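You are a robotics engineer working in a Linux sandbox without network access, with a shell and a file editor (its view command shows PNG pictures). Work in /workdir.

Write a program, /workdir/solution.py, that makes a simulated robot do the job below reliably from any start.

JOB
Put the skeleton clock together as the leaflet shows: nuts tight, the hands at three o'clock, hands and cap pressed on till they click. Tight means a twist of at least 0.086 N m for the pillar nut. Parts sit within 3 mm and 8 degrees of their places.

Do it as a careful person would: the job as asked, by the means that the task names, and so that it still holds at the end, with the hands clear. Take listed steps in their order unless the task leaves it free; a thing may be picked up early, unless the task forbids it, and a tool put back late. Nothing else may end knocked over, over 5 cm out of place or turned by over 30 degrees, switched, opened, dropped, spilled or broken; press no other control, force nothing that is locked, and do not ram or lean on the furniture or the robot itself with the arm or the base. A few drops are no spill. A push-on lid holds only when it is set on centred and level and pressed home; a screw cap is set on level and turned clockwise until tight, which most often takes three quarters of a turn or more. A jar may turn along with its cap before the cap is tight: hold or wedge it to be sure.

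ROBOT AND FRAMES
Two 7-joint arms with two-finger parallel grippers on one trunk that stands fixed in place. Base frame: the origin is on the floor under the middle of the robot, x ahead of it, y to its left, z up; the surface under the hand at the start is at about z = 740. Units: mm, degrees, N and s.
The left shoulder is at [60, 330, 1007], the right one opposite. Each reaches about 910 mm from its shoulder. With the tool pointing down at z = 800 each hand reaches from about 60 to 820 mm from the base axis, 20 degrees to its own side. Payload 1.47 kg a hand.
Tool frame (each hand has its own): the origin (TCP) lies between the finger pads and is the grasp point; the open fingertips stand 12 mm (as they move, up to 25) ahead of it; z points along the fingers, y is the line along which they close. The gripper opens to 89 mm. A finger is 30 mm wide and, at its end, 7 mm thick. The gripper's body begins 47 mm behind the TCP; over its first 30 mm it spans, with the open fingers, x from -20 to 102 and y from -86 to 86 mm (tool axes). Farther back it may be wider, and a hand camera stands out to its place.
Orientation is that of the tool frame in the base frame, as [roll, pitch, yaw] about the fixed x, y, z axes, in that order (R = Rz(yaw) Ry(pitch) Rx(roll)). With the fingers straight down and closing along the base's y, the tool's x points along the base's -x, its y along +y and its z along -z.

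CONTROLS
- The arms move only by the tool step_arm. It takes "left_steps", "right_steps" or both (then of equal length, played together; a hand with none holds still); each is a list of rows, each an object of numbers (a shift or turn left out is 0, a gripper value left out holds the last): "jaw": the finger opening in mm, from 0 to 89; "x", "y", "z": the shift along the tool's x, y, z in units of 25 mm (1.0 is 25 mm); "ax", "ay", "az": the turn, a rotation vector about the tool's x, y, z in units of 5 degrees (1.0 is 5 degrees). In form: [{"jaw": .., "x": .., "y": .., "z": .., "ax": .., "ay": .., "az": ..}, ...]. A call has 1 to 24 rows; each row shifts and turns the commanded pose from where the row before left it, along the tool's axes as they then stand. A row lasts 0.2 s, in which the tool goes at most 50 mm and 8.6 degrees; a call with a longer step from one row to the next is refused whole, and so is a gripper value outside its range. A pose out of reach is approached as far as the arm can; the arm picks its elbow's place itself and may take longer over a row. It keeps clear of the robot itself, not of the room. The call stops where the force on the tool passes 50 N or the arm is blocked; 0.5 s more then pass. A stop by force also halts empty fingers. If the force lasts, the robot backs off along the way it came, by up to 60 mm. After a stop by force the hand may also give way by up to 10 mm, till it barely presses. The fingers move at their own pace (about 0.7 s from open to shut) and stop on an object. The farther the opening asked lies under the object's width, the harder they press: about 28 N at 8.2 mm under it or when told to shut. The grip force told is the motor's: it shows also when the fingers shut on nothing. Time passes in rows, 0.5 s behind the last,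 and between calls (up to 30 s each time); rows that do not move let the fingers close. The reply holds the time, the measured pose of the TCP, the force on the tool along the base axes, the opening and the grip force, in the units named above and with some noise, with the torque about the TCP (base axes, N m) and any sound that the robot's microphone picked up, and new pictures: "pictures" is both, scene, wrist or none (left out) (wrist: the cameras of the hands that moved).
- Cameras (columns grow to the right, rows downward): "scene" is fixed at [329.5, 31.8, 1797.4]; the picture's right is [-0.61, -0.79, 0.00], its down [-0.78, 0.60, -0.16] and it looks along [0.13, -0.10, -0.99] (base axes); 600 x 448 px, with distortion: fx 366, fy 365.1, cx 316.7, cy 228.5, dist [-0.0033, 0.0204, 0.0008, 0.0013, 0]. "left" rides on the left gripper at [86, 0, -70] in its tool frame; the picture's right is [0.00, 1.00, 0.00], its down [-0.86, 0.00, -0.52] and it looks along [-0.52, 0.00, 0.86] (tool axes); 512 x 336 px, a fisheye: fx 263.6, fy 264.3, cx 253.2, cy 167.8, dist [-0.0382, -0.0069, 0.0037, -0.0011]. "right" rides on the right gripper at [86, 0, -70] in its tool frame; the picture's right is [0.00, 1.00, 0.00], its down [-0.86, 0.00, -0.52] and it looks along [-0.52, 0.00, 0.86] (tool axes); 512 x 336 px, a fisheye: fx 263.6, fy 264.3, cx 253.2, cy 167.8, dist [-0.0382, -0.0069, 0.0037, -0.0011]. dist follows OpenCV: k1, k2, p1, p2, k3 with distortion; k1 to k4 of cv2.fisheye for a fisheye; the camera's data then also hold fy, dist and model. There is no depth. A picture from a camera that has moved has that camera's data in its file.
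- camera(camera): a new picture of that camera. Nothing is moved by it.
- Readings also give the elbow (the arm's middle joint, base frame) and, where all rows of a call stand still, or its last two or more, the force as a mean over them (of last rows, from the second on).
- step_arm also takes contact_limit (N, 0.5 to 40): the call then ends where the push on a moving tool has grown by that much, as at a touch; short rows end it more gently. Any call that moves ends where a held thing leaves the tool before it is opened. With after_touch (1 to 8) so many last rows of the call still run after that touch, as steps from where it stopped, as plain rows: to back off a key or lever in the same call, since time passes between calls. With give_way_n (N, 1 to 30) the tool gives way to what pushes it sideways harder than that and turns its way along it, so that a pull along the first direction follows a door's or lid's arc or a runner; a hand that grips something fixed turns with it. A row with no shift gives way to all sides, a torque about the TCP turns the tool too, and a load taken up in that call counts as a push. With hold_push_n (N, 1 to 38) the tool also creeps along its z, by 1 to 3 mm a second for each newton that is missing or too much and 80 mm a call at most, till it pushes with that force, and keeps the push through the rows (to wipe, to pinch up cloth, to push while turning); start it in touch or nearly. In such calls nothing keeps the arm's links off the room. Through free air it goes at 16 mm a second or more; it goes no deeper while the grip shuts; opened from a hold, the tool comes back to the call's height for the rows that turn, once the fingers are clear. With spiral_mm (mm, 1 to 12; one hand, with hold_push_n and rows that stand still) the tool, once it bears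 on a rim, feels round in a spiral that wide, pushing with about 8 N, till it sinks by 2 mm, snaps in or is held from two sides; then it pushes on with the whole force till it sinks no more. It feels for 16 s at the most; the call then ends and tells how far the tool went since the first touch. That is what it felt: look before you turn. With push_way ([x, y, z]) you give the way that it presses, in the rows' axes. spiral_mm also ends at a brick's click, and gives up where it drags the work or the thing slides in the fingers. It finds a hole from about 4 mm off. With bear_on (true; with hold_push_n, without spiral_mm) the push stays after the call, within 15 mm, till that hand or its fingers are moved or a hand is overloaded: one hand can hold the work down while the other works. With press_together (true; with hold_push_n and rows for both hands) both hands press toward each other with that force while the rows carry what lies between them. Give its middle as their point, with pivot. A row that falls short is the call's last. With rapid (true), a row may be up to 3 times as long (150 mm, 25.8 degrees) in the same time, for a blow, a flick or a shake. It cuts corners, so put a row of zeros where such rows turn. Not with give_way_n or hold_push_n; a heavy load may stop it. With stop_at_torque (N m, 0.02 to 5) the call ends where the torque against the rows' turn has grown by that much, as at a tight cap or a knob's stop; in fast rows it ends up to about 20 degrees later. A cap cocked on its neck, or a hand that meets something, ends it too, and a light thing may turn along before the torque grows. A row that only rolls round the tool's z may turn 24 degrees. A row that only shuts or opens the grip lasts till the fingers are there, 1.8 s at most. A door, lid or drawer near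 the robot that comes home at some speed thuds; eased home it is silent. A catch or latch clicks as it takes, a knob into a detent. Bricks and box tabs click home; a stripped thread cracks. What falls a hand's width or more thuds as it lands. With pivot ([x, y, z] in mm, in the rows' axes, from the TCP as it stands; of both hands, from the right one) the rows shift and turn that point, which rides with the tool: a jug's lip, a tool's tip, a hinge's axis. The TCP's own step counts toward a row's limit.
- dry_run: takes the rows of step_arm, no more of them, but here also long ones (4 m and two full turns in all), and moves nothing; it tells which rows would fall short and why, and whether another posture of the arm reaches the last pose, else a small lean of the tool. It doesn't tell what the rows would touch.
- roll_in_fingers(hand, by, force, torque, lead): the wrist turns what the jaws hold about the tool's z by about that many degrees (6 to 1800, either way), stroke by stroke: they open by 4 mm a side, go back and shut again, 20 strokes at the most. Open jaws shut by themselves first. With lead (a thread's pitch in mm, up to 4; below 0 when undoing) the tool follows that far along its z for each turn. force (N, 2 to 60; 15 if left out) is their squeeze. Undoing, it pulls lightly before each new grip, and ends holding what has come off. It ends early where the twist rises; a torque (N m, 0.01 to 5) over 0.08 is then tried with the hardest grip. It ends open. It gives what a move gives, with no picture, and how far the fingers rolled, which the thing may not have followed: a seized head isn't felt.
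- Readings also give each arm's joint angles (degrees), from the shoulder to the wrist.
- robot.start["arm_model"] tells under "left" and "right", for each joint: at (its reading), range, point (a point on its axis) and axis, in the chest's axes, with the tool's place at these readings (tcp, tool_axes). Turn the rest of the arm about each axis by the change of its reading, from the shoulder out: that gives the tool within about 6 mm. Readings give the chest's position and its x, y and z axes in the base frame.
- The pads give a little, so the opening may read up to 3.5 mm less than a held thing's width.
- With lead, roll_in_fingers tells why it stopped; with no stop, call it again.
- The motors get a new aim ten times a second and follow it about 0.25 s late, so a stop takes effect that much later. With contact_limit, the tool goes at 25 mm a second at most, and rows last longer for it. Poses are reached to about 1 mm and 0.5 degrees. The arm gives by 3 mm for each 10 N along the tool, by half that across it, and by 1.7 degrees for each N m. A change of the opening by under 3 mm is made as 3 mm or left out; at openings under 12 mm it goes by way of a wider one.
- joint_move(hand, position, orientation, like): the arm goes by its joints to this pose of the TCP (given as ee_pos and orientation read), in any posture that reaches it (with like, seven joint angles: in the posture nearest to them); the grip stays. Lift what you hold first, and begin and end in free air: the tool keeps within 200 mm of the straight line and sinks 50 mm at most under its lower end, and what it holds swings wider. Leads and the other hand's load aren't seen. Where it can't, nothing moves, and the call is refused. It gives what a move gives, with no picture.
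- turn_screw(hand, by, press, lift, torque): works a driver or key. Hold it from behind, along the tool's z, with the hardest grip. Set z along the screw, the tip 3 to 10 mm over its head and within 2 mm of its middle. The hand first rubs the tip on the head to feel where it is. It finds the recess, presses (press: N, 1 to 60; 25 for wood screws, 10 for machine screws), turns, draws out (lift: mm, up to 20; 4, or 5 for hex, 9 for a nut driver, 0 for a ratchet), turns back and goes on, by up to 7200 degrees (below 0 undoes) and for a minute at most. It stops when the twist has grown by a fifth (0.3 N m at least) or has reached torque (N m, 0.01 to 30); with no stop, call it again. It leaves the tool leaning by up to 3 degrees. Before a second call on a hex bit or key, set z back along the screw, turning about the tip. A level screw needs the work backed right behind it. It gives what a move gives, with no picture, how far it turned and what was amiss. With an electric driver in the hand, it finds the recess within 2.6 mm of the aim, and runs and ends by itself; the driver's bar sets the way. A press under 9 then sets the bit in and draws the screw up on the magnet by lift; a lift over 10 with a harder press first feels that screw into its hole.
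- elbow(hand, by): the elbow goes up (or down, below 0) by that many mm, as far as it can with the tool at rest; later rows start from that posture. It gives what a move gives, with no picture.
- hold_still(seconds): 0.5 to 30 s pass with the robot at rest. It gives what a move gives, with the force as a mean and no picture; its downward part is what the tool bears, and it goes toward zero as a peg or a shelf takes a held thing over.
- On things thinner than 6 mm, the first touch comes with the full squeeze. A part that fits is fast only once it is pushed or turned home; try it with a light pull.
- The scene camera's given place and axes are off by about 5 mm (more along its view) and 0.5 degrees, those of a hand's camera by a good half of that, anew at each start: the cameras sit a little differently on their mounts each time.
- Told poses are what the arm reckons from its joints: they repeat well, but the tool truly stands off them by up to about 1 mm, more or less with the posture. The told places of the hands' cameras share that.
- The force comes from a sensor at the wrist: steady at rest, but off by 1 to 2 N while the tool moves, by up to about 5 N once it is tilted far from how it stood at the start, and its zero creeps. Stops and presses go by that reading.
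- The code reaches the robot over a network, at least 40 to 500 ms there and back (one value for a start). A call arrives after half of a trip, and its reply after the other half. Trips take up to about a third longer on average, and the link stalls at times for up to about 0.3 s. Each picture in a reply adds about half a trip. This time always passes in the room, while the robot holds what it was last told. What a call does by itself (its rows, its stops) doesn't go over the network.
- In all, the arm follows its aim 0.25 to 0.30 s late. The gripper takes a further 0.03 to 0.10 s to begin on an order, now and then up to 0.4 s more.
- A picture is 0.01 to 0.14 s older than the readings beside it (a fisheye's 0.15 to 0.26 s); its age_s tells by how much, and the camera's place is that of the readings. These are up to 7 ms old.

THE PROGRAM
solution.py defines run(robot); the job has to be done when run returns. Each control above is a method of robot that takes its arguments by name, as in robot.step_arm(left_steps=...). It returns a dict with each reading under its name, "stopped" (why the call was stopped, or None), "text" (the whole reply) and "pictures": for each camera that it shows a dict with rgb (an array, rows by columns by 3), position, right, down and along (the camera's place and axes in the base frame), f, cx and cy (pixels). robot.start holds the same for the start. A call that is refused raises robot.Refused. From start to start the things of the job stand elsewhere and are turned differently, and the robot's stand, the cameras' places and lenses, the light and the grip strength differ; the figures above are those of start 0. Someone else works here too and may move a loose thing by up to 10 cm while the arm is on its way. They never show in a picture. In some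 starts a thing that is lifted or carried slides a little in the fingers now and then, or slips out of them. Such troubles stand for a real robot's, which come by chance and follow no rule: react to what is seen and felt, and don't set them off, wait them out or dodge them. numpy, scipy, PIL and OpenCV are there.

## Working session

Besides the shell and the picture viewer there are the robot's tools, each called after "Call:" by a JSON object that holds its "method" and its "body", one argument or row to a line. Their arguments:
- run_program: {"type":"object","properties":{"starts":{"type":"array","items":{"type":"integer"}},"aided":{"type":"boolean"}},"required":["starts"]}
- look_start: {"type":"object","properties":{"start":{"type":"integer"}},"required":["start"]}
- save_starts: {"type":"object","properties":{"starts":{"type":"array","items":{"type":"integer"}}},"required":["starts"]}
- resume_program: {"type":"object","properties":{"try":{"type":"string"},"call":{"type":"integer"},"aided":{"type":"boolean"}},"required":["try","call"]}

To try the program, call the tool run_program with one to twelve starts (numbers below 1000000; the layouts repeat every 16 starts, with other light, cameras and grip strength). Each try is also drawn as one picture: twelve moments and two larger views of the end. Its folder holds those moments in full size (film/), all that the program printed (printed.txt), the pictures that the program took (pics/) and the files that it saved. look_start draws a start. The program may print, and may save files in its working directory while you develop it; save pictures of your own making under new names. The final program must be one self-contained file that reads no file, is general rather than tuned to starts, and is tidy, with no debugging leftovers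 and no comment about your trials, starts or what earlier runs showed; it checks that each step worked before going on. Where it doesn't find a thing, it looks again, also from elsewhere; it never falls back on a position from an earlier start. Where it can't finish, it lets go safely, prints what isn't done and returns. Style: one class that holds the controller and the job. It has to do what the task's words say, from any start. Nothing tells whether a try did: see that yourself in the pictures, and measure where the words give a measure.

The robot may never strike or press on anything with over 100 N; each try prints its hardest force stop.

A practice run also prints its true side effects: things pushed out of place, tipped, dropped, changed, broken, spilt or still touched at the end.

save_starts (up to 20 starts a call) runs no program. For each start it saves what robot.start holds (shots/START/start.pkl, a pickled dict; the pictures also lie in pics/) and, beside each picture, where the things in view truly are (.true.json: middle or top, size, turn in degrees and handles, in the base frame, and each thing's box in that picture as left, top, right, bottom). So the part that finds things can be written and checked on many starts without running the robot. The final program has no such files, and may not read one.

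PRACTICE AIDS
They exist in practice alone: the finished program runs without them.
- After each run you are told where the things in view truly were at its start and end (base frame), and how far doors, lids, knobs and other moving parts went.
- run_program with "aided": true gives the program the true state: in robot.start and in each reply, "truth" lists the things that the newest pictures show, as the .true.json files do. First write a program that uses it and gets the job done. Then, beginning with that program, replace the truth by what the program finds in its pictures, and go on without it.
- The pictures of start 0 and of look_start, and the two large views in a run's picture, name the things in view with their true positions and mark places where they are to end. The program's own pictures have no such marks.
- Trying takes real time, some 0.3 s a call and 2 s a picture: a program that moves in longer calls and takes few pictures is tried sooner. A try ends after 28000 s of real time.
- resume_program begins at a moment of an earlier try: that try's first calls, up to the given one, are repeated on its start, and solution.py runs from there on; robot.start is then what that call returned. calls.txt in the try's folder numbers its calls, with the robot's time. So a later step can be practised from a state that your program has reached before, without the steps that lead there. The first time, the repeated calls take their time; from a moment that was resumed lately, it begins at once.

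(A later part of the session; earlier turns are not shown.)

```bash
cd /workdir; sed -n '/DROP front plate/,/RESULT GAVE UP/p' runs/024_start36/log.txt | grep -v "joints \|lookout\|^     [a-eg-z]" | cut -c1-200 | head -40
```

```text
  DROP front plate clock [545.7  12.6 947. ] y-30.7 t176.2
== front plate [c510 t1064 cpu138]
  examine front plate [577.7  -7.3 819.4] y-121.0 t0.0 s0.30 (err [45. 15. 70.] y-51.0 t155)
   -> left None [c516 t1076 cpu140] J[26, 33, 12, 74, -4, 73, -75] side 18 ez 1226
stock [c558 t1135 cpu149] 
stock [c600 t1206 cpu155] 
stock [c642 t1267 cpu162] 
stock [c684 t1336 cpu169] 
stock [c728 t1405 cpu174] 
stock [c772 t1480 cpu180] 
stock [c816 t1547 cpu187] 
stock [c858 t1615 cpu193] 
!! RESULT GAVE UP front plate clock  [c858 t1615 cpu193] [{'name': 'front plate', 'centre': [547.0, -31.0, 758.0], 'size': [133.0, 118.0, 17.0], 'yaw': -51.0, 'tilt': 155, 'foot_top_z': [715.0, 802.0]
```

```bash
cd /workdir && ls && wc -l src/*.py && cat mk.sh
```

```text
dev
mk.sh
pics
runs
shots
solution.py
src
start0
v
    80 src/a_geom.py
   130 src/b_arm.py
   130 src/c_shapes.py
   112 src/d_kit.py
   142 src/e_vision.py
   338 src/f_search.py
   175 src/g_plan.py
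   873 src/h_job.py
  1980 total
#!/bin/sh
# mk.sh dev [try call] | final
cd /workdir; cat src/[a-h]_*.py > solution.py
if [ "$1" = dev ]; then cat dev/hooks.py >> solution.py; [ -n "$2" ] && echo "RESUME=('$2',$3)" >> solution.py; fi
python -c "import ast;ast.parse(open('solution.py').read())" && wc -l solution.py
```

```bash
cd /workdir && sed -n 1,420p src/h_job.py
```

```text
# ---------------------------------------------------------------- the controller and the job

HOME = {hand: downward((310, 330 * side, 1000), 0) for hand, side in SIDE.items()}
SURVEY_LINES = {'right': (-350, -190, -30), 'left': (130, 290)}
SURVEY_POSTS = ((470, 0), (550, 20), (670, 31), (790, 31))          # the camera's x and the tool's lean
SURVEY_HEIGHT, LOOKOUT, LOOKOUT_SLANTS = 1000, np.array([520, 0, 1220]), (20, -6)
ALL_ROUND = ((-125, 42), (-65, 28), (0, 0), (0, 30), (65, 28), (125, 42))
WORK_AREA = np.array([[-390, -305], [310, 685]])                    # corners, from the peg board's middle
ROOM, CLEAR_HEIGHT = 18., 940.
NUT_TWIST, NUT_PITCH, HARDEST_PUSH = .15, .8, 40.
PECKS = [(0, 0)] + [polar(radius, angle) for radius in (1.2, 2.3) for angle in (180, 0, 120, 300, 240, 60)]
ATTEMPTS = 20


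class Clockmaker:
    """Puts the clock together, one arm at a time. A RuntimeError stands for a setback that may be tried again."""

    def __init__(self, robot):
        self.robot, self.state = robot, robot.start
        self.hand = self.aim = self.load = self.clock = None
        self.mounts = {hand: np.eye(4) for hand in SIDE}
        self.fixtures, self.parts, self.steps_left = {}, [], list(STEPS)
        self.barred, self.failed_grips, self.outlook = [], [], None
        self.surveys, self.faint, self.ready, self.placed, self.clicked = 0, FAINT, False, None, False

    # ------------------------------------------------------------ what is known

    def tool(self):
        axes = Rotation.from_euler('xyz', self.state[self.hand + '_orientation'], degrees=True).as_matrix()
        return frame(self.state[self.hand + '_ee_pos'], axes)

    def jaw(self):
        return self.state[self.hand + '_grip_width']

    def force(self):
        return np.array(self.state[self.hand + '_wrist_force'])

    def things(self, *without):
        known = [self.clock, *self.fixtures.values(), *self.parts]
        return [thing for thing in known if thing and not any(thing is other for other in without)]

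    def forget(self, part):
        self.parts = [other for other in self.parts if other is not part]

    def doubt(self, part):
        """Takes a find for false, so that the search goes on elsewhere."""
        self.forget(part)
        self.barred.append(part)

    def missing(self):
        names = [step.name for step in self.steps_left]
        for part in self.parts:
            names.remove(part.name)
        return names

    def work_area(self):
        return WORK_AREA + self.fixtures['peg board'].pose[:2, 3]

    # ------------------------------------------------------------ moving

    def order(self, control, **arguments):
        """Calls one of the robot's controls and tells why it stopped early, if it did."""
        try:
            self.state = getattr(self.robot, control)(**arguments)
        except self.robot.Refused as refusal:
            raise RuntimeError(f'the robot refused {control}: {refusal}') from None
        if self.steps_left and self.steps_left[0].name in PUSHED:
            self.clicked |= any(sound in str(self.state.get('heard')) for sound in ('snap', 'click'))
        if self.state['stopped']:
            self.aim = self.tool()
        return self.state['stopped'] or ''

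    def play(self, poses=(), jaw=None, still=0, **options):
        """Takes the working hand through the poses and tells whether a touch ended that."""
        poses = list(filled_in(self.aim, poses))
        for first in range(0, max(len(poses), 1), 24):
            rows = rows_through(self.aim, poses[first:first + 24]) + [{} for _ in range(still)]
            if jaw is not None:
                rows[0]['jaw'] = float(jaw)
            self.aim = [self.aim, *poses[first:first + 24]][-1]
            stopped = self.order('step_arm', **{self.hand + '_steps': rows}, **options)
            if self.load and ('left the tool' in stopped or self.jaw() < self.load.width - 4):
                part = self.let_go()
                if part.name in SMALL:
                    self.forget(part)
                raise RuntimeError(f'the {part.name} slipped out of the fingers')
            if 'contact_limit' in options and 'as much as was asked' in stopped:
                return True
            if 'left the tool' in stopped:
                return False
            if stopped:
                raise RuntimeError(stopped)
            if np.greater(gap(self.tool(), self.aim), (12, 6)).any():
                self.aim = self.tool()
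                raise RuntimeError('the arm fell short of its goal')
        return False

    def shove(self, goal):
        """One step of the commanded pose against something that doesn't give."""
        rows, self.aim = rows_through(self.aim, [goal]), goal
        return self.order('step_arm', **{self.hand + '_steps': rows + [{}]})

    def move(self, goal, step=45., jaw=None, route=None):
        """Goes to the goal, straight or by the route, and checks that it got there."""
        def arrived():
            return np.less(gap(self.tool(), goal), (2.5, 2)).all()

        for _ in range(3):
            self.play(route or between(self.hand, self.aim, goal, step), jaw)
            if not arrived():
                self.play(still=1)
            if arrived():
                self.aim = nudged(goal, .2 * twist_between(goal, self.tool()))
                return
            self.aim, route = self.tool(), None
        raise RuntimeError('the arm fell short of its goal')

    def joints(self):
        return self.state[self.hand + '_joint angles']

    def move_by_joints(self, goal, like):
        angles = Rotation.from_matrix(goal[:3, :3]).as_euler('xyz', degrees=True)
        self.order('joint_move', hand=self.hand, position=goal[:3, 3].tolist(), orientation=angles.tolist(), like=like)
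        self.aim = self.tool()

    def relax(self):
        """Takes an arm whose elbow has sunk or whose wrist has wound up back to its plain posture at home."""
        _, _, upper_arm, _, forearm, wrist, roll = self.joints()
        if max(abs(upper_arm), abs(forearm)) > 75 or wrist < 0 or abs(roll) > 165:
            heights = np.arange(self.aim[2, 3], CLEAR_HEIGHT, 20) + 20 - self.aim[2, 3]
            with contextlib.suppress(RuntimeError):
                self.play([drawn_in(self.hand, shift(z=height) @ self.aim, 25) for height in heights], still=1)
            try:
                self.move_by_joints(HOME[self.hand], HOME_JOINTS)
            except RuntimeError:
                with contextlib.suppress(RuntimeError):
                    self.play(between(self.hand, self.aim, HOME[self.hand]), still=1)
                self.move_by_joints(HOME[self.hand], HOME_JOINTS)

    def feel(self, goal, force, step=2.):
        return self.play(between(self.hand, self.aim, goal, step), contact_limit=force)

    def rise(self, height):
        self.move(drawn_in(self.hand, shift(z=height) @ self.aim, 3), 12)

    def lift(self, height):
        """Raises the load gently, stepping away from what it rubs on, and lets go of it if it stays caught."""
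        top = self.aim[2, 3] + height
        for _ in range(5):
            if not self.feel(drawn_in(self.hand, shift(z=top - self.aim[2, 3]) @ self.aim, 3), 6, 4):
                return
            self.play([shift(*np.clip(.5 * self.force()[:2], -2, 2)) @ self.aim], still=1)
        raise RuntimeError(f'the {self.release().name} is caught')

    def back_off(self, distance):
        self.move(drawn_in(self.hand, self.aim @ shift(z=-distance), 3), 12)

    def set_jaw(self, jaw):
        self.play(jaw=jaw, still=1)

    def open_fingers(self, jaw):
        for _ in range(3):
            if self.jaw() < jaw - 2:
                self.set_jaw(jaw)

    def travel(self, goal, jaw=None):
        """Goes up, across and down to the goal, by the lowest way that keeps clear of everything."""
        def leg(*stations):
            return [drawn_in(self.hand, pose, 3) for start, end in zip(stations, stations[1:])
                    for pose in between(self.hand, start, end, 35)]

        if not self.load:
            self.relax()
        things, widths = self.things(), {round(self.jaw()), round(self.jaw() if jaw is None else jaw)}
        for inward, height in itertools.product((0, 160), (0, 830, 870, 910, 950, 1000)):
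            first, last = (shift(z=max(height - end[2, 3], 0)) @ end for end in (self.aim, goal))
            ways = [shift(x=-inward * (end[0, 3] > 600)) @ end for end in (first, last)] if inward else []
            across = leg(first, *ways, last)
            if all(clearance(pose, width, things, self.load, ROOM) >= ROOM
                   for pose in [first, *across] for width in widths):
                break
        if height > self.aim[2, 3]:
            self.play(leg(self.aim, first))
        self.move(goal, jaw=jaw, route=across + (leg(last, goal) if height > goal[2, 3] else []))

    def park(self):
        self.travel(HOME[self.hand], WIDE_OPEN)
        self.move_by_joints(HOME[self.hand], HOME_JOINTS)

    def use(self, hand):
        if hand != self.hand:
            self.park()
            self.hand = hand
            self.aim = self.tool()

    # ------------------------------------------------------------ looking

    def look(self):
        self.play(still=1, pictures='wrist')
        return view_from(self.state['pictures'][self.hand], self.tool(), self.jaw(), self.mounts[self.hand])

    def look_round(self, place, distance=175, angles=((-80, 28), (0, 28), (80, 28))):
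        """Views of a place from several sides, each given by the tool's roll and the camera's slant."""
        views, outward = [], heading(place - SHOULDER[self.hand])
        for roll, slant in angles[::-1 if roll_of(self.hand, self.aim) > 0 else 1]:
            for farther, lean in itertools.product((0, 35, 80), range(0, 49, 6)):
                camera = (shift(*place) @ turn(Z, outward) @ turn(Y, -lean) @ downward((0, 0, 0), roll)
                          @ turn(Y, -slant) @ shift(z=-distance - farther))
                tool = camera @ turn(Y, CAMERA_PITCH) @ shift(*-CAMERA_AT)
                if (reachable(self.hand, tool, 14) and tool[1, 3] < self.work_area()[1, 1] - 60
                        and clearance(tool, WIDE_OPEN, self.things(), floor=ROOM) > ROOM + 2):
                    self.travel(tool, WIDE_OPEN)
                    views.append(self.look())
                    break
        return views

    def look_out(self):
        """Views of the whole table from high up, always from the same place, with the parts known by then."""
        place, views = LOOKOUT + (self.work_area()[:, 1].mean() + 30 * SIDE[self.hand]) * Y, []
        for slant in LOOKOUT_SLANTS:
            self.travel(downward(place, 0) @ turn(Y, CAMERA_PITCH - slant) @ shift(*-CAMERA_AT), WIDE_OPEN)
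            self.play(still=1)
            views.append(self.look())
        return Record(hand=self.hand, views=views, eye=place, parts=[Record(**vars(part)) for part in self.parts])

    def scan(self):
        """Views of the whole table by both hands, from other places each time."""
        views, aside = {}, (0, 55, -45)[self.surveys % 3]
        self.surveys += 1
        for hand in sorted(SIDE, key=lambda hand: hand != self.hand):
            self.use(hand)
            views[hand] = []
            for line, y in enumerate(SURVEY_LINES[hand]):
                for x, lean in SURVEY_POSTS[::-1 if line % 2 else 1]:
                    camera = downward((x - abs(aside) * .7, y + aside, SURVEY_HEIGHT), 0) @ turn(Y, lean)
                    self.travel(drawn_in(hand, camera @ shift(*-CAMERA_AT)), WIDE_OPEN)
                    views[hand].append(self.look())
        return views

    def find_large_things(self, views):
        """Finds the clock, the peg board, the rack, the dial and the plate, as far as they are still apart."""
        sheet, found = overview(views, np.array([620, 0, TABLE + 14]), (440, 600), 3.5), {}
        left = [step.name for step in self.steps_left]
        for name, shape, height, yaws in (('enamel dial', SHAPES['enamel dial'], 12, [0]),
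                                          ('clock', CLOCK, 0, range(0, 45, 5)),
                                          ('peg board', PEG_BOARD, 0, range(0, 360, 4)),
                                          ('front plate', SHAPES['front plate'], 12, range(0, 360, 6)),
                                          ('rack', RACK, 0, range(0, 360, 4))):
            if name not in LARGE or name in left:
                found[name] = find_large(name, shape, TABLE + height, yaws, sheet, views, list(found.values()),
                                         LOOSE if name in LARGE else STANDING)
        return found

    def calibrate_camera(self, survey_views):
        """Finds how the working hand's camera sits on its mount, from views all round the clock."""
        views = self.look_round(self.clock.pose[:3, 3] + 57 * Z, 235, ALL_ROUND)
        _, mount = calibrate([self.clock], views, np.eye(4), (6, 4, 3, 2, 2, 1.4, 1.4, 1, 1))
        seen = fit(CLOCK, self.clock.pose, views, STANDING, (), WIDE_SPANS)
        if seen.share < CHANCE:
            raise RuntimeError('the clock is not where it was')
        self.clock.pose, self.clock.share = seen.pose, seen.share
        _, self.mounts[self.hand] = calibrate([self.clock], views + survey_views, mount, (2, 1.4, 1, 1))

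    def get_ready(self):
        """Surveys the table, calibrates both cameras and finds everything."""
        for hand in SIDE:
            self.hand = hand
            self.move_by_joints(HOME[hand], HOME_JOINTS)
        scans = self.scan()
        views = [*scans['left'], *scans['right']]
        found = self.find_large_things(views)
        self.clock = found['clock']
        self.clock.pose = turned_clock(self.clock, views, ())
        self.fixtures = {'peg board': found['peg board'], 'rack': found['rack'], 'leaflet': find_leaflet(views)}
        for hand in sorted(SIDE, key=lambda hand: hand != self.hand):
            self.use(hand)
            self.calibrate_camera(scans[hand])
        self.take_stock(views)
        self.ready = True

    def take_stock(self, views):
        """Renews all that is known from views of the whole table."""
        found = self.find_large_things(views)
        self.fixtures.update({name: found[name] for name in ('peg board', 'rack')})
        self.parts = [part for part in self.parts if part.name in SMALL]
        for name in LARGE:
            if name in found and found[name].share > FAINT:
                self.parts.append(settle_large(found[name], views, self.things()))
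        low, high = self.work_area()
        self.review(views, (low + high) / 2, (high - low) / 2, self.faint, SMALL)

    def spots_in(self, views, centre, half):
        """Busy places in an area that no known thing accounts for."""
        board, (low, high) = self.fixtures['peg board'], self.work_area()
        marks = carry(board.pose, [(*at, 0) for at in PEGS + list(itertools.product((133, -133), (80, -80)))])
        return [spot for spot in busy_spots(views, np.r_[centre, TABLE + 10], half, self.things(*self.parts))
                if (low < spot[:2]).all() and (spot[:2] < high).all()
                and np.linalg.norm((marks - spot)[:, :2], axis=1).min() > 6
                and not any(covers(thing, spot, 5) for thing in self.things(board))]

    def levels(self):
        """The heights over the table at which something may come to lie on the clock."""
        return [level for name, level in LEVELS.items() if all(step.name != name for step in self.steps_left)]

    def spots_on_clock(self):
        return [carry(self.clock.pose, (x, y, level + 10)) for level in self.levels()
                for x, y in itertools.product(range(-72, 73, 36), repeat=2) if math.hypot(x, y) < 90]

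    def review(self, views, centre, half, faint, names=()):
        """Checks the small parts known in an area, then looks there for those gone and the named ones, if missing."""
        names = list(names)
        for part in self.parts:
            close = views_of(views, middle_of(part), 4, [self.clock])
            if part.name in SMALL and len(close) > 1 and (np.abs(middle_of(part)[:2] - centre) < half).all():
                self.forget(part)
                result = settle(part.name, part.pose, close, self.things(), tilt_of(part.pose) > 9)
                if result.share > min(self.faint, .8 * part.share):
                    self.parts.append(result)
                else:
                    names.append(part.name)
        wanted = [name for name in self.missing() if name in names and name in SMALL]
        if wanted:
            spots = self.spots_in(views, centre, half)
            self.parts += search(wanted, spots, views, self.things(), self.barred, faint)

    def hand_for(self, place):
        """The working hand if it reaches the place, or else the one that comes nearer."""
        return max(SIDE, key=lambda hand: min(spare_reach(hand, downward(place, 0)), 0) + 40 * (hand == self.hand))

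    def examine(self, part):
        """Looks closely where a part is thought to be. Gives it as now seen, or None if it isn't there."""
        place = carry(part.pose, part.shape.middle * (.4, .4, 1))
        faint = FAINT if part.name in LARGE else np.clip(part.share - .06, TRACE, self.faint)
        self.use(self.hand_for(place + 60 * Z))
        views = self.look_round(place, 175 + 60 * (part.name in LARGE))
        self.forget(part)
        if part.name in LARGE:
            seen = [settle_large(part, views, self.things())]
        else:
            self.review(views, place[:2], (75, 75), PLAIN)
            foot = np.r_[place[:2], carry(part.pose, part.shape.cloud)[:, 2].min() + 10]
            spots = [foot] + self.spots_in(views, place[:2], (34, 34))[:3]
            seen = search([part.name], spots, views, self.things(), [], faint, part)
        if not seen or seen[0].share < faint:
            self.doubt(part)
            self.review(views, place[:2], (140, 140), PLAIN, [part.name])
            return None
        if part.name == NUT and seen[0].pose[:3, 2] @ part.pose[:3, 2] < 0:
            seen[0].pose = turned_over(seen[0])
        if part.name in HANDS:
            seen[0].pose = laid_down(seen[0], views, self.things())
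        self.parts += seen
        return seen[0]

    def known(self, name):
        return [part for part in self.parts if part.name == name]

    def trace(self, name):
        """Looks for a lost part where the table has changed during the step, and last where such a part stood before."""
        self.use(self.outlook.hand)
        before, now, (low, high) = self.outlook, self.look_out(), self.work_area()
        leads = [(0, FAINT, np.r_[middle_of(part)[:2], TABLE + 10]) for part in before.parts if part.name == name
                 and not any(covers(other, middle_of(part), 9) for other in now.parts)]
        for spot, amount in changed_spots(before.views, now.views, np.r_[(low + high) / 2, TABLE + 10], (high - low) / 2):
            explained = any(covers(part, spot, 14) for part in before.parts + now.parts)
            leads.append((.3 * amount, FAINT, spot) if explained else (amount, TRACE, spot))
        for _, faint, spot in sorted(leads, key=lambda lead: -lead[0])[:4]:
            ray, aside = now.eye - spot, np.linalg.norm(spot[:2] - self.clock.pose[:2, 3])
            spots = [spot + ray * level / ray[2] for level in [0] * int(aside > 80) + self.levels() * int(aside < 115)]
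            self.use(self.hand_for(spot + 60 * Z))
            found = search([name], spots, self.look_round(np.mean(spots, 0)), self.things(), self.barred, faint)
            self.parts += found
            if found:
                return

    def hunt(self, name):
        """Searches the table for a part, then the clock, then closely the places that nothing accounts for."""
        views, (low, high) = sum(self.scan().values(), []), self.work_area()
        self.take_stock(views)
        if name in LARGE or self.known(name):
            return
        spots = [spot for spot in self.spots_in(views, (low + high) / 2, (high - low) / 2)
                 if not any(covers(part, spot, 9) for part in self.parts)]
        self.use(self.hand_for(self.clock.pose[:3, 3] + 200 * Z))
        views = self.look_round(self.clock.pose[:3, 3] + 40 * Z, 235, ALL_ROUND)
        self.parts += search([name], self.spots_on_clock(), views, self.things(), self.barred, self.faint)
        for _ in range(4):
            if spots and not self.known(name):
                self.examine(thing_of(name, SHAPES[name], shift(*spots[0][:2], TABLE)))
                spots = [spot for spot in spots if np.linalg.norm(spot - spots[0]) > 60]

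    def locate(self, step):
        """The part for the step, freshly seen from close by. If it is lost, ever fainter signs of it will do."""
        def trouble(part):
            on_pin = np.linalg.norm((part.pose - self.seat_of(step))[:2, 3]) < 6
            on_clock = np.linalg.norm((part.pose - self.clock.pose)[:2, 3]) < 90
            return tilt_of(part.pose) + part.pose[0, 3] / 20 - 400 * on_pin - 200 * on_clock

        traced = step.name in LARGE
        for _ in range(12):
            if step.name in self.missing() and not traced:
                traced = True
                self.trace(step.name)
            if self.known(step.name):
                part = self.examine(min(self.known(step.name), key=trouble))
                if part:
                    return part
            else:
                self.hunt(step.name)
                if not self.known(step.name):
                    self.barred, traced = [], step.name in LARGE
                self.faint = max(self.faint - .03, TRACE)
        raise LookupError(f'the {step.name} is nowhere to be seen')

    def check_clock(self, view, others):
        """Renews the clock's pose from the working hand's present view."""
        level = shift(*self.clock.pose[:2, 3], TABLE) @ turn(Z, heading(self.clock.pose[:, 0]))
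        seen = max((fit(self.clock.shape, level, [view], STANDING, others, spans) for spans in (SPANS, WIDE_SPANS)),
```

```bash
cd /workdir && sed -n 420,880p src/h_job.py
```

```text
        seen = max((fit(self.clock.shape, level, [view], STANDING, others, spans) for spans in (SPANS, WIDE_SPANS)),
                   key=merit_of)
        self.clock.share = seen.share
        if seen.share < CHANCE:
            raise RuntimeError('the clock is not where it was')
        self.clock.pose = seen.pose

    def find_clock(self):
        """Finds the clock anew, near where it stood or else anywhere on the table."""
        for attempt in range(3):
            centre = self.clock.pose[:3, 3]
            views = sum(self.scan().values(), []) if attempt else self.look_round(centre + 40 * Z, 260)
            sheet = overview(views, centre + 14 * Z, (260, 260), 3.5)
            found = find_large('clock', CLOCK, TABLE, range(0, 45, 5), sheet, views, ())
            self.clock.pose = turned_clock(thing_of('clock', self.clock.shape, found.pose), views, ())
            views = self.look_round(self.clock.pose[:3, 3] + 57 * Z, 235)
            seen = fit(self.clock.shape, self.clock.pose, views, STANDING, (), WIDE_SPANS)
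            self.clock.pose, self.clock.share = seen.pose, seen.share
            if seen.share > CHANCE:
                return
        raise LookupError('the clock is nowhere to be seen')

    # ------------------------------------------------------------ planning

    def seat_of(self, step):
        return self.clock.pose @ step.seat

    def reach_for(self, hand, step):
        """By how many mm this arm reaches beyond what the step needs."""
        tools = np.array([self.seat_of(step) @ grip.pose for grip in straight_grips(step.name)])
        return spare_reach(hand, shift(z=step.entry + 15) @ tools).max()

    def seat_costs(self, hand, step, things):
        """What it costs this hand to put the step's part on its seat, with each of its straight grips."""
        tools = [(self.seat_of(step) @ grip.pose, grip.width) for grip in straight_grips(step.name)]
        return [stance(hand, tool, width, things, (7,))[0]
                if reachable(hand, shift(z=step.entry + 15) @ tool, 2) else np.inf for tool, width in tools]

    def plan_fitting(self, part, step):
        """The best grip with which one hand can take the part straight to its seat, if there is one."""
        best, bound, grips = None, 60, straight_grips(part.name)
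        for hand in SIDE if tilt_of(part.pose) < 10 else ():
            seats = self.seat_costs(hand, step, self.things(part))
            for index, grip in enumerate(grips):
                fitting = index if part.name in KEYED else np.argmin(seats)
                cost, tool = seats[fitting] + 1.5 * (hand != self.hand), part.pose @ grip.pose
                if cost < bound and not tried_before(tool, self.failed_grips):
                    extra, jaw = stance(hand, tool, grip.width, self.things())
                    if cost + extra < bound:
                        bound, best = cost + extra, Record(hand=hand, grip=grip, jaw=jaw, fitting=grips[fitting].pose)
        return best

    def plan_staging(self, part, *without):
        """The best grip with which to stand the part up elsewhere, if there is one."""
        best = None
        for hand in sorted(SIDE, key=lambda hand: hand != self.hand):
            best = best_grip(hand, part, self.things(part, *without), best.cost - 2 if best else 70, self.failed_grips) or best
        return best

    def free_place(self):
        """A tool pose that lets the load down on bare table, where the arm that is to fit it can stand over it."""
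        part, things, (low, high) = self.load.part, self.things(), self.work_area()
        _, lean, height = setting_down(part.shape, Record(pose=inverse(self.load.pose), width=self.load.width))
        step = next(step for step in self.steps_left if step.name == part.name)
        places = np.array([(x, y, TABLE) for x in np.arange(max(low[0] + 70, 340), high[0] - 140, 25)
                           for y in np.arange(low[1] + 80, high[1] - 200, 25)])
        taken = cKDTree(np.vstack([carry(thing.pose, thing.shape.cloud)[:, :2] for thing in things]))
        room = taken.query(places[:, :2])[0] - part.shape.extent
        above = np.array([downward(place + 90 * Z, 0) for place in places])
        fitters = [hand for hand in SIDE if min(self.seat_costs(hand, step, things)) < 30] or SIDE
        spare = np.max([spare_reach(hand, above) - 25 * (hand != self.hand) for hand in fitters], 0)
        away = np.linalg.norm((places - self.load.origin[:3, 3])[:, :2], axis=1)
        topples = tilt_of(downward((0, 0, 0), 0) @ turn(Y, lean) @ self.load.pose) > 9
        costs = (150 / np.clip(room, 1, 80) + away / 300 + 3 * (away < 80) * (self.load.stood or topples)
                 + np.maximum(150 - (places[:, :2] - low).min(1), 0) / 40 + topples * np.maximum(480 - places[:, 0], 0) / 25
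                 + np.maximum(45 - spare, 0) / 10 + 999 * (spare_reach(self.hand, above) < 0))
        options = []
        for index in np.argsort(costs)[:40:3]:
            for yaw in range(0, 360, 30):
                tool = downward((0, 0, 0), yaw) @ turn(Y, lean)
                tool[:3, 3] = places[index] + height * Z - carry(tool @ self.load.pose, part.shape.middle) * (1, 1, 0)
                options.append((costs[index] + stance(self.hand, tool, self.load.width, things, (12,))[0]
                                + 50 * (rest_on(things, HUB, shift(*places[index] + 30 * Z))[2, 3] > TABLE)
                                + 100 / max(clearance(shift(z=24) @ tool, self.load.width, things, self.load), 1), tool))
        cost, tool = min(options, key=lambda option: option[0])
        on_rack = part.name in LARGE and covers(self.fixtures['rack'], self.load.origin[:3, 3], 60)
        return self.load.origin if on_rack or cost > 150 else tool

    # ------------------------------------------------------------ handling

    def grasp(self, thing, plan):
        """Comes in along the fingers, after a last look, and shuts them; gives the tool pose that was aimed at."""
        self.use(plan.hand)
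        tool, wide = thing.pose @ plan.grip.pose, min(plan.grip.width + 26, WIDE_OPEN)
        self.failed_grips.append(tool)
        back = next((back for back in (45, 65, 85) if clearance(tool @ shift(z=-back), wide, self.things()) > 6), 105)
        self.travel(drawn_in(self.hand, tool @ shift(z=-back), 3), wide)
        stands = tilt_of(thing.pose) < 9
        seen = fit(thing.shape, thing.pose, [self.look()], STANDING if stands else LEANING, self.things(thing))
        if seen.share < TRACE or gap(seen.pose, thing.pose)[0] > 6:
            raise RuntimeError(f'the {thing.name} has moved')
        round_and_upright = thing.name in SMALL and thing.name not in KEYED and stands
        thing.pose = frame(seen.pose[:3, 3], (thing if round_and_upright else seen).pose[:3, :3])
        tool = thing.pose @ plan.grip.pose
        self.move(drawn_in(self.hand, tool @ shift(z=5 - back), 1), jaw=plan.jaw)
        self.feel(tool, 4, 2.5)
        if gap(self.tool(), tool)[0] < 3:
            self.set_jaw(0)
            if abs(self.jaw() - plan.grip.width) < 1.8:
                self.failed_grips.pop()
                return tool
            self.set_jaw(plan.jaw)
        self.back_off(30)
        raise RuntimeError(f'the fingers did not get hold of the {thing.name}')

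    def pick(self, part, plan):
        """Takes the part up. One that shows only faintly is doubted after every second grip that comes to nothing."""
        try:
            aimed = self.grasp(part, plan)
        except RuntimeError:
            if part.share < PLAIN and len(self.failed_grips) % 2 == 0:
                self.doubt(part)
            raise
        centred = shift(y=-(inverse(self.tool()) @ aimed)[1, 3])
        self.load = Record(part=part, pose=centred @ inverse(self.tool()) @ part.pose, width=self.jaw(), origin=aimed,
                           stood=tilt_of(part.pose) < 10)
        self.forget(part)
        self.barred = []
        self.lift(16)

    def let_go(self):
        """Notes that the load is now a loose part again, somewhere under the hand."""
        part, pose, self.load = self.load.part, self.tool() @ self.load.pose, None
        part.pose, part.share = rest_on(self.things(), part.shape, upright(pose) if tilt_of(pose) < 50 else pose), CHANCE
        self.parts.append(part)
        return part

    def release(self, by=8):
        part = self.let_go()
        self.play(jaw=min(self.jaw() + by, WIDE_OPEN), still=3)
        return part

    def set_down(self):
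        tool = self.free_place()
        self.travel(shift(z=26) @ tool)
        self.move(shift(z=14) @ tool, 6)
        self.feel(shift(z=-1) @ tool, 3, 1.5)
        self.release(12)
        self.back_off(40)

    def push_aside(self, part):
        """Pushes a part that can't be gripped where it lies. Where one showed only faintly, it is no longer sought."""
        plan = best_push(part, self.things(part), self.work_area())
        self.failed_grips = []
        if not plan:
            self.doubt(part)
            raise RuntimeError(f'there is no way to grip the {part.name}')
        if part.share < PLAIN:
            self.barred.append(Record(**vars(part)))
        above, start, _, end = plan.stations
        self.use(plan.hand)
        self.travel(above, 0)
        if not self.feel(start, 4, 2.5):
            self.feel(end, 4, 2.5)
            part.pose, part.share = shift(*(self.tool() - start)[:2, 3]) @ part.pose, CHANCE
        self.back_off(40)

    def restage(self, part):
        """Stands the part up on a free place; failing that, takes away a neighbour that is in the way, or pushes it."""
        plan = self.plan_staging(part)
        if not plan:
            near = sorted((other for other in self.parts if other is not part and other.name in SMALL),
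                          key=lambda other: np.linalg.norm(middle_of(other) - middle_of(part)))[:3]
            blocking = next((other for other in near if self.plan_staging(part, other)), None)
            if not blocking and not self.plan_staging(part, *near):
                return self.push_aside(part)
            part = self.examine(blocking or near[0])
            plan = part and self.plan_staging(part)
        if plan:
            self.pick(part, plan)
            self.set_down()
        elif part:
            self.push_aside(part)

    def draw_clock_near(self):
        """Slides the clock toward an arm if one of its pins is out of reach, pulling in line with its middle."""
        worst = min(self.steps_left, key=lambda step: max(self.reach_for(hand, step) for hand in SIDE))
        hand = max(SIDE, key=lambda hand: self.reach_for(hand, worst))
        if self.reach_for(hand, worst) > 4:
            return
        way = unit((SHOULDER[hand] - self.seat_of(worst)[:3, 3]) * (1, 1, 0))
        pull, options = shift(*way * (10 - self.reach_for(hand, worst))), []
        for grip in straight_grips('clock'):
            cost, jaw = stance(hand, self.clock.pose @ grip.pose, grip.width, self.things())
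            lever = self.clock.pose[:3, :3] @ grip.pose[:3, 3]
            options.append(Record(hand=hand, grip=grip, jaw=jaw, cost=cost + abs(np.cross(lever, way)[2]) / 8))
        plan = min(options, key=lambda option: option.cost)
        self.clock.share = 0.
        self.grasp(self.clock, plan)
        self.play(between(hand, self.aim, pull @ self.aim, 3), still=2)
        self.clock.pose = pull @ self.clock.pose
        self.set_jaw(plan.jaw)
        self.rise(80)
        self.find_clock()

    # ------------------------------------------------------------ fitting

    def line_up(self, step, fitting):
        """Brings the load over its pin and, from a picture of both, gives the tool pose that seats it."""
        self.travel(shift(z=step.entry + 9) @ self.seat_of(step) @ fitting)
        view, part = self.look(), self.load.part
        seen = fit(part.shape, view.tool @ self.load.pose, [view], IN_HAND, axes=view.tool[:3, :3])
        if seen.share < CHANCE:
            raise RuntimeError(f'the {part.name} has shifted in the fingers')
        part.pose, self.load.pose = seen.pose, inverse(view.tool) @ seen.pose
        self.check_clock(view, [part, *self.parts])
        seat = self.seat_of(step)
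        skew = heading((fitting @ self.load.pose)[:, 0]) if part.name in KEYED else 0
        tool = seat @ turn(Z, -skew) @ fitting
        return shift(*seat[:3, 3] - (tool @ self.load.pose)[:3, 3]) @ tool

    def height_over(self, tool):
        return self.tool()[2, 3] - tool[2, 3]

    def slide_down(self, tool, lowest, force):
        """Lowers the hand toward a height over the tool pose for as long as it gets on; gives the height reached."""
        for _ in range(12):
            before = self.height_over(tool)
            touched = self.feel(shift(z=lowest) @ tool, force, 2.2 if before - lowest > 12 else 1.1)
            if not touched or before - self.height_over(tool) < .5 or self.height_over(tool) < lowest + 3:
                break
        return self.height_over(tool)

    def lower(self, step, tool):
        """Feels the load onto its pin and down to its seat; gives how far above that it stays."""
        def turned(pose, yaw):
            foot = (pose @ self.load.pose)[:3, 3]
            return shift(*foot) @ turn(Z, yaw) @ shift(*-foot) @ pose

        wiggle = .8 if step.name in LARGE else 4.
        for index, (x, y) in enumerate(PECKS):
            trial = turned(tool, (0, wiggle, -wiggle)[index % 3] * (step.name == 'enamel dial')) @ shift(x, y)
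            self.move(shift(z=step.entry + 6) @ trial)
            self.aim = self.tool()
            self.move(shift(z=step.entry + 3.5) @ trial)
            if self.slide_down(trial, step.entry - 6, 5) < step.entry - 2.5:
                break
        else:
            raise RuntimeError(f'the {step.name} did not find its pin')
        for yaw in (0, 1, -1, 2, -2):
            tool = turned(trial, yaw * wiggle)
            if yaw:
                self.move(shift(z=self.height_over(tool) + 2.5) @ tool)
            height = self.slide_down(tool, -1.5, 8 if step.name not in LARGE else 5)
            if height < step.proud + 2:
                return height
        if height < 5 and step.name in SMALL and step.name not in PUSHED:
            return height
        raise RuntimeError(f'the {step.name} does not go down')

    def reject_nut(self, nut):
        """A nut only takes its thread with the right face up."""
        nut.pose, self.placed = turned_over(nut), None
        raise RuntimeError('the nut is upside down')

    def insert(self, step, part, plan):
        self.pick(part, plan)
        self.clicked = False
        height = self.lower(step, self.line_up(step, plan.fitting))
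        if step.name in HANDS:
            self.push_home()
        self.release().pose = self.seat_of(step)
        if step.name == NUT and height < step.proud / 2:
            self.rise(30)
            self.reject_nut(part)

    def tool_at(self, step, height=0.):
        """The tool pose that grips the placed part on its seat, raised by so much."""
        return shift(z=height) @ self.seat_of(step) @ self.placed.fitting

    def confirm(self, step):
        """Looks from above at the placed part; gives by how many degrees it is turned from where it should be."""
        part, above = self.placed.part, drawn_in(self.placed.hand, self.tool_at(step, 45), 3)
        self.use(self.placed.hand)
        if np.linalg.norm((above - self.aim)[:2, 3]) > 12:
            self.travel(above, self.placed.grip.width + 8)
        self.open_fingers(self.placed.grip.width + 8)
        self.move(above, 12)
        view = self.look()
        self.check_clock(view, self.parts)
        guess = shift(z=step.proud / 2) @ self.seat_of(step)
        seen = max((fit(part.shape, guess @ turn(Z, yaw), [view], ON_PIN, self.things(part))
                    for yaw in ((0, 4, -4, 8, -8) if part.name in HANDS else (0,))), key=merit_of)
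        if seen.share < CHANCE or gap(seen.pose, guess)[0] > 4:
            self.placed = None
            raise RuntimeError(f'the {step.name} is not seen on its seat')
        part.pose = seen.pose
        return heading((inverse(guess) @ seen.pose)[:, 0]) if step.name in KEYED else 0.

    def straddle(self, step, height):
        """Lowers the open fingers round the placed part."""
        self.move(self.tool_at(step, height + 20), 12)
        if self.slide_down(self.tool_at(step), height, 4) > height + 2.5:
            self.rise(20)
            raise RuntimeError(f'the fingers do not get round the {step.name}')

    def straighten(self, step):
        """Checks that the placed part is on its seat, and turns it on its pin until it points the right way."""
        for attempt in range(4):
            skew = self.confirm(step)
            if abs(skew) < 3.5 + attempt or self.clicked:
                return
            if step.name in LARGE:
                break
            self.straddle(step, 1)
            self.set_jaw(0)
            self.play(between(self.hand, self.aim, self.aim @ turn(Z, skew), swing=1.5), still=2)
        self.placed = None
        raise RuntimeError(f'the {step.name} does not point the right way')

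    def tighten(self, step):
        """Turns the nut until the twist rises, and again until it rises at once; then unwinds the wrist."""
        self.straddle(step, 3)
        stops = []
        for _ in range(5):
            stops.append(self.order('roll_in_fingers', hand=self.hand, by=1500, torque=NUT_TWIST, lead=NUT_PITCH))
            tight, self.aim = 'twist' in stops[-1] and self.state['fingers rolled'] < 120, self.tool()
            if tight or stops[-1] and 'twist' not in stops[-1]:
                break
            self.play([downward(self.tool_at(step, 2.5)[:3, 3], heading(self.aim[:, 0]))])
        wound = SIDE[self.hand] * self.joints()[6]
        self.play([shift(z=height) @ self.aim for height in (0, 0, 8, 20, 32)], self.placed.grip.width + 8)
        self.play([self.aim @ turn(Z, wound * share) for share in (.5, 1)])
        if not any(stops):
            self.reject_nut(self.placed.part)
        if not tight:
            raise RuntimeError('the nut is not tight yet')

    def push_home(self):
        """Presses down ever harder, steering off side forces, until a click is heard; then eases off again."""
        start, top, rest = self.aim, self.tool(), self.force()
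        for _ in range(16):
            push = self.force() - rest
            if self.clicked or push[2] > HARDEST_PUSH or self.height_over(top) < -5:
                break
            if self.shove(shift(*.3 * push[:2], -2.5) @ self.aim):
                break
        self.shove(shift(z=min(self.height_over(top) + 1, 0)) @ start)

    def press(self, step):
        """Feels the top of a small part with the fingertips, on both sides of its pin; presses a push fit home."""
        jaw = 0 if step.name == 'centre cap' else 7.5
        top = self.seat_of(step)[2, 3] + SHAPES[step.name].high.max() + tip_at(jaw)
        tool = self.tool_at(step, top - self.tool_at(step)[2, 3])
        self.move(shift(z=7) @ tool)
        self.set_jaw(jaw)
        height = self.slide_down(tool, -3.5, 4)
        if step.name in PUSHED:
            self.push_home()
        self.open_fingers(self.placed.grip.width + 8)
        if not (self.clicked if step.name in PUSHED else abs(height) < 2.4):
            self.placed = None
            raise RuntimeError(f'the {step.name} is not home')

    def finish(self, step):
        """Makes the placed part fast and checks it; from then on it counts as a piece of the clock."""
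        self.straighten(step)
        if step.name == NUT:
            self.tighten(step)
            self.confirm(step)
        if step.name in SMALL and not self.clicked:
            self.press(step)
        if step.name in KEYED + PUSHED and step.name in SMALL:
            self.straighten(step)
        self.move(drawn_in(self.hand, self.tool_at(step, 45), 3), 12)
        self.forget(self.placed.part)
        self.clock.shape = joined(self.clock.shape, SHAPES[step.name], step.seat[:3, 3])

    # ------------------------------------------------------------ the job

    def recover(self):
        """Leaves the working hand empty and in free air; a load that can't be taken to a free place is let down here."""
        for attempt in range(6):
            try:
                self.aim = self.tool()
                if self.load and attempt > 2:
                    with contextlib.suppress(RuntimeError):
                        self.feel(shift(z=TABLE - self.aim[2, 3]) @ self.aim, 3, 4)
                    if self.load:
                        self.release()
                if self.load:
                    self.lift(16)
                elif self.state[self.hand + '_gripper_force'] > 5:
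                    self.set_jaw(min(self.jaw() + 10, WIDE_OPEN))
                self.relax()
                if self.load:
                    self.set_down()
                return
            except RuntimeError as setback:
                print('Setback:', setback)

    def place(self, step):
        """Puts the step's part on its pin, unless it is fast there already, or else stands it where that can be done."""
        self.draw_clock_near()
        self.outlook = self.outlook or self.look_out()
        part = self.locate(step)
        plan = self.plan_fitting(part, step)
        if not plan:
            return self.restage(part)
        on_pin = gap(part.pose, self.seat_of(step))[0] < step.proud + 3
        if not (on_pin and (self.clicked or step.name == NUT)):
            self.insert(step, part, plan)
        self.placed = Record(part=part, **vars(plan))

    def carry_out(self, step):
        """Tries the step until it is done; after every third setback the other hand takes over if it can."""
        self.barred, self.failed_grips, self.faint, self.placed, self.clicked = [], [], FAINT, None, False
        self.outlook, setbacks = None, 0
        for _ in range(ATTEMPTS):
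            try:
                if not self.ready:
                    self.get_ready()
                if setbacks > 2:
                    setbacks = 0
                    self.use(next(hand for hand in SIDE if hand != self.hand))
                if self.clock.share < CHANCE:
                    self.find_clock()
                if not self.placed:
                    self.place(step)
                if self.placed:
                    return self.finish(step)
            except (RuntimeError, ValueError, cv2.error) as setback:
                print('Setback:', setback)
                setbacks += 1
                self.recover()
        raise LookupError(f'the {step.name} could not be fitted')

    def assemble(self):
        try:
            while self.steps_left:
                self.carry_out(self.steps_left[0])
                del self.steps_left[0]
            print('The clock is put together.')
        except LookupError as reason:
            print(f'Stopped: {reason}. Not fitted:', ', '.join(step.name for step in self.steps_left))
        try:
            self.recover()
            self.park()
        except RuntimeError as reason:
            print('The arm could not be parked:', reason)


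def run(robot):
    Clockmaker(robot).assemble()
```

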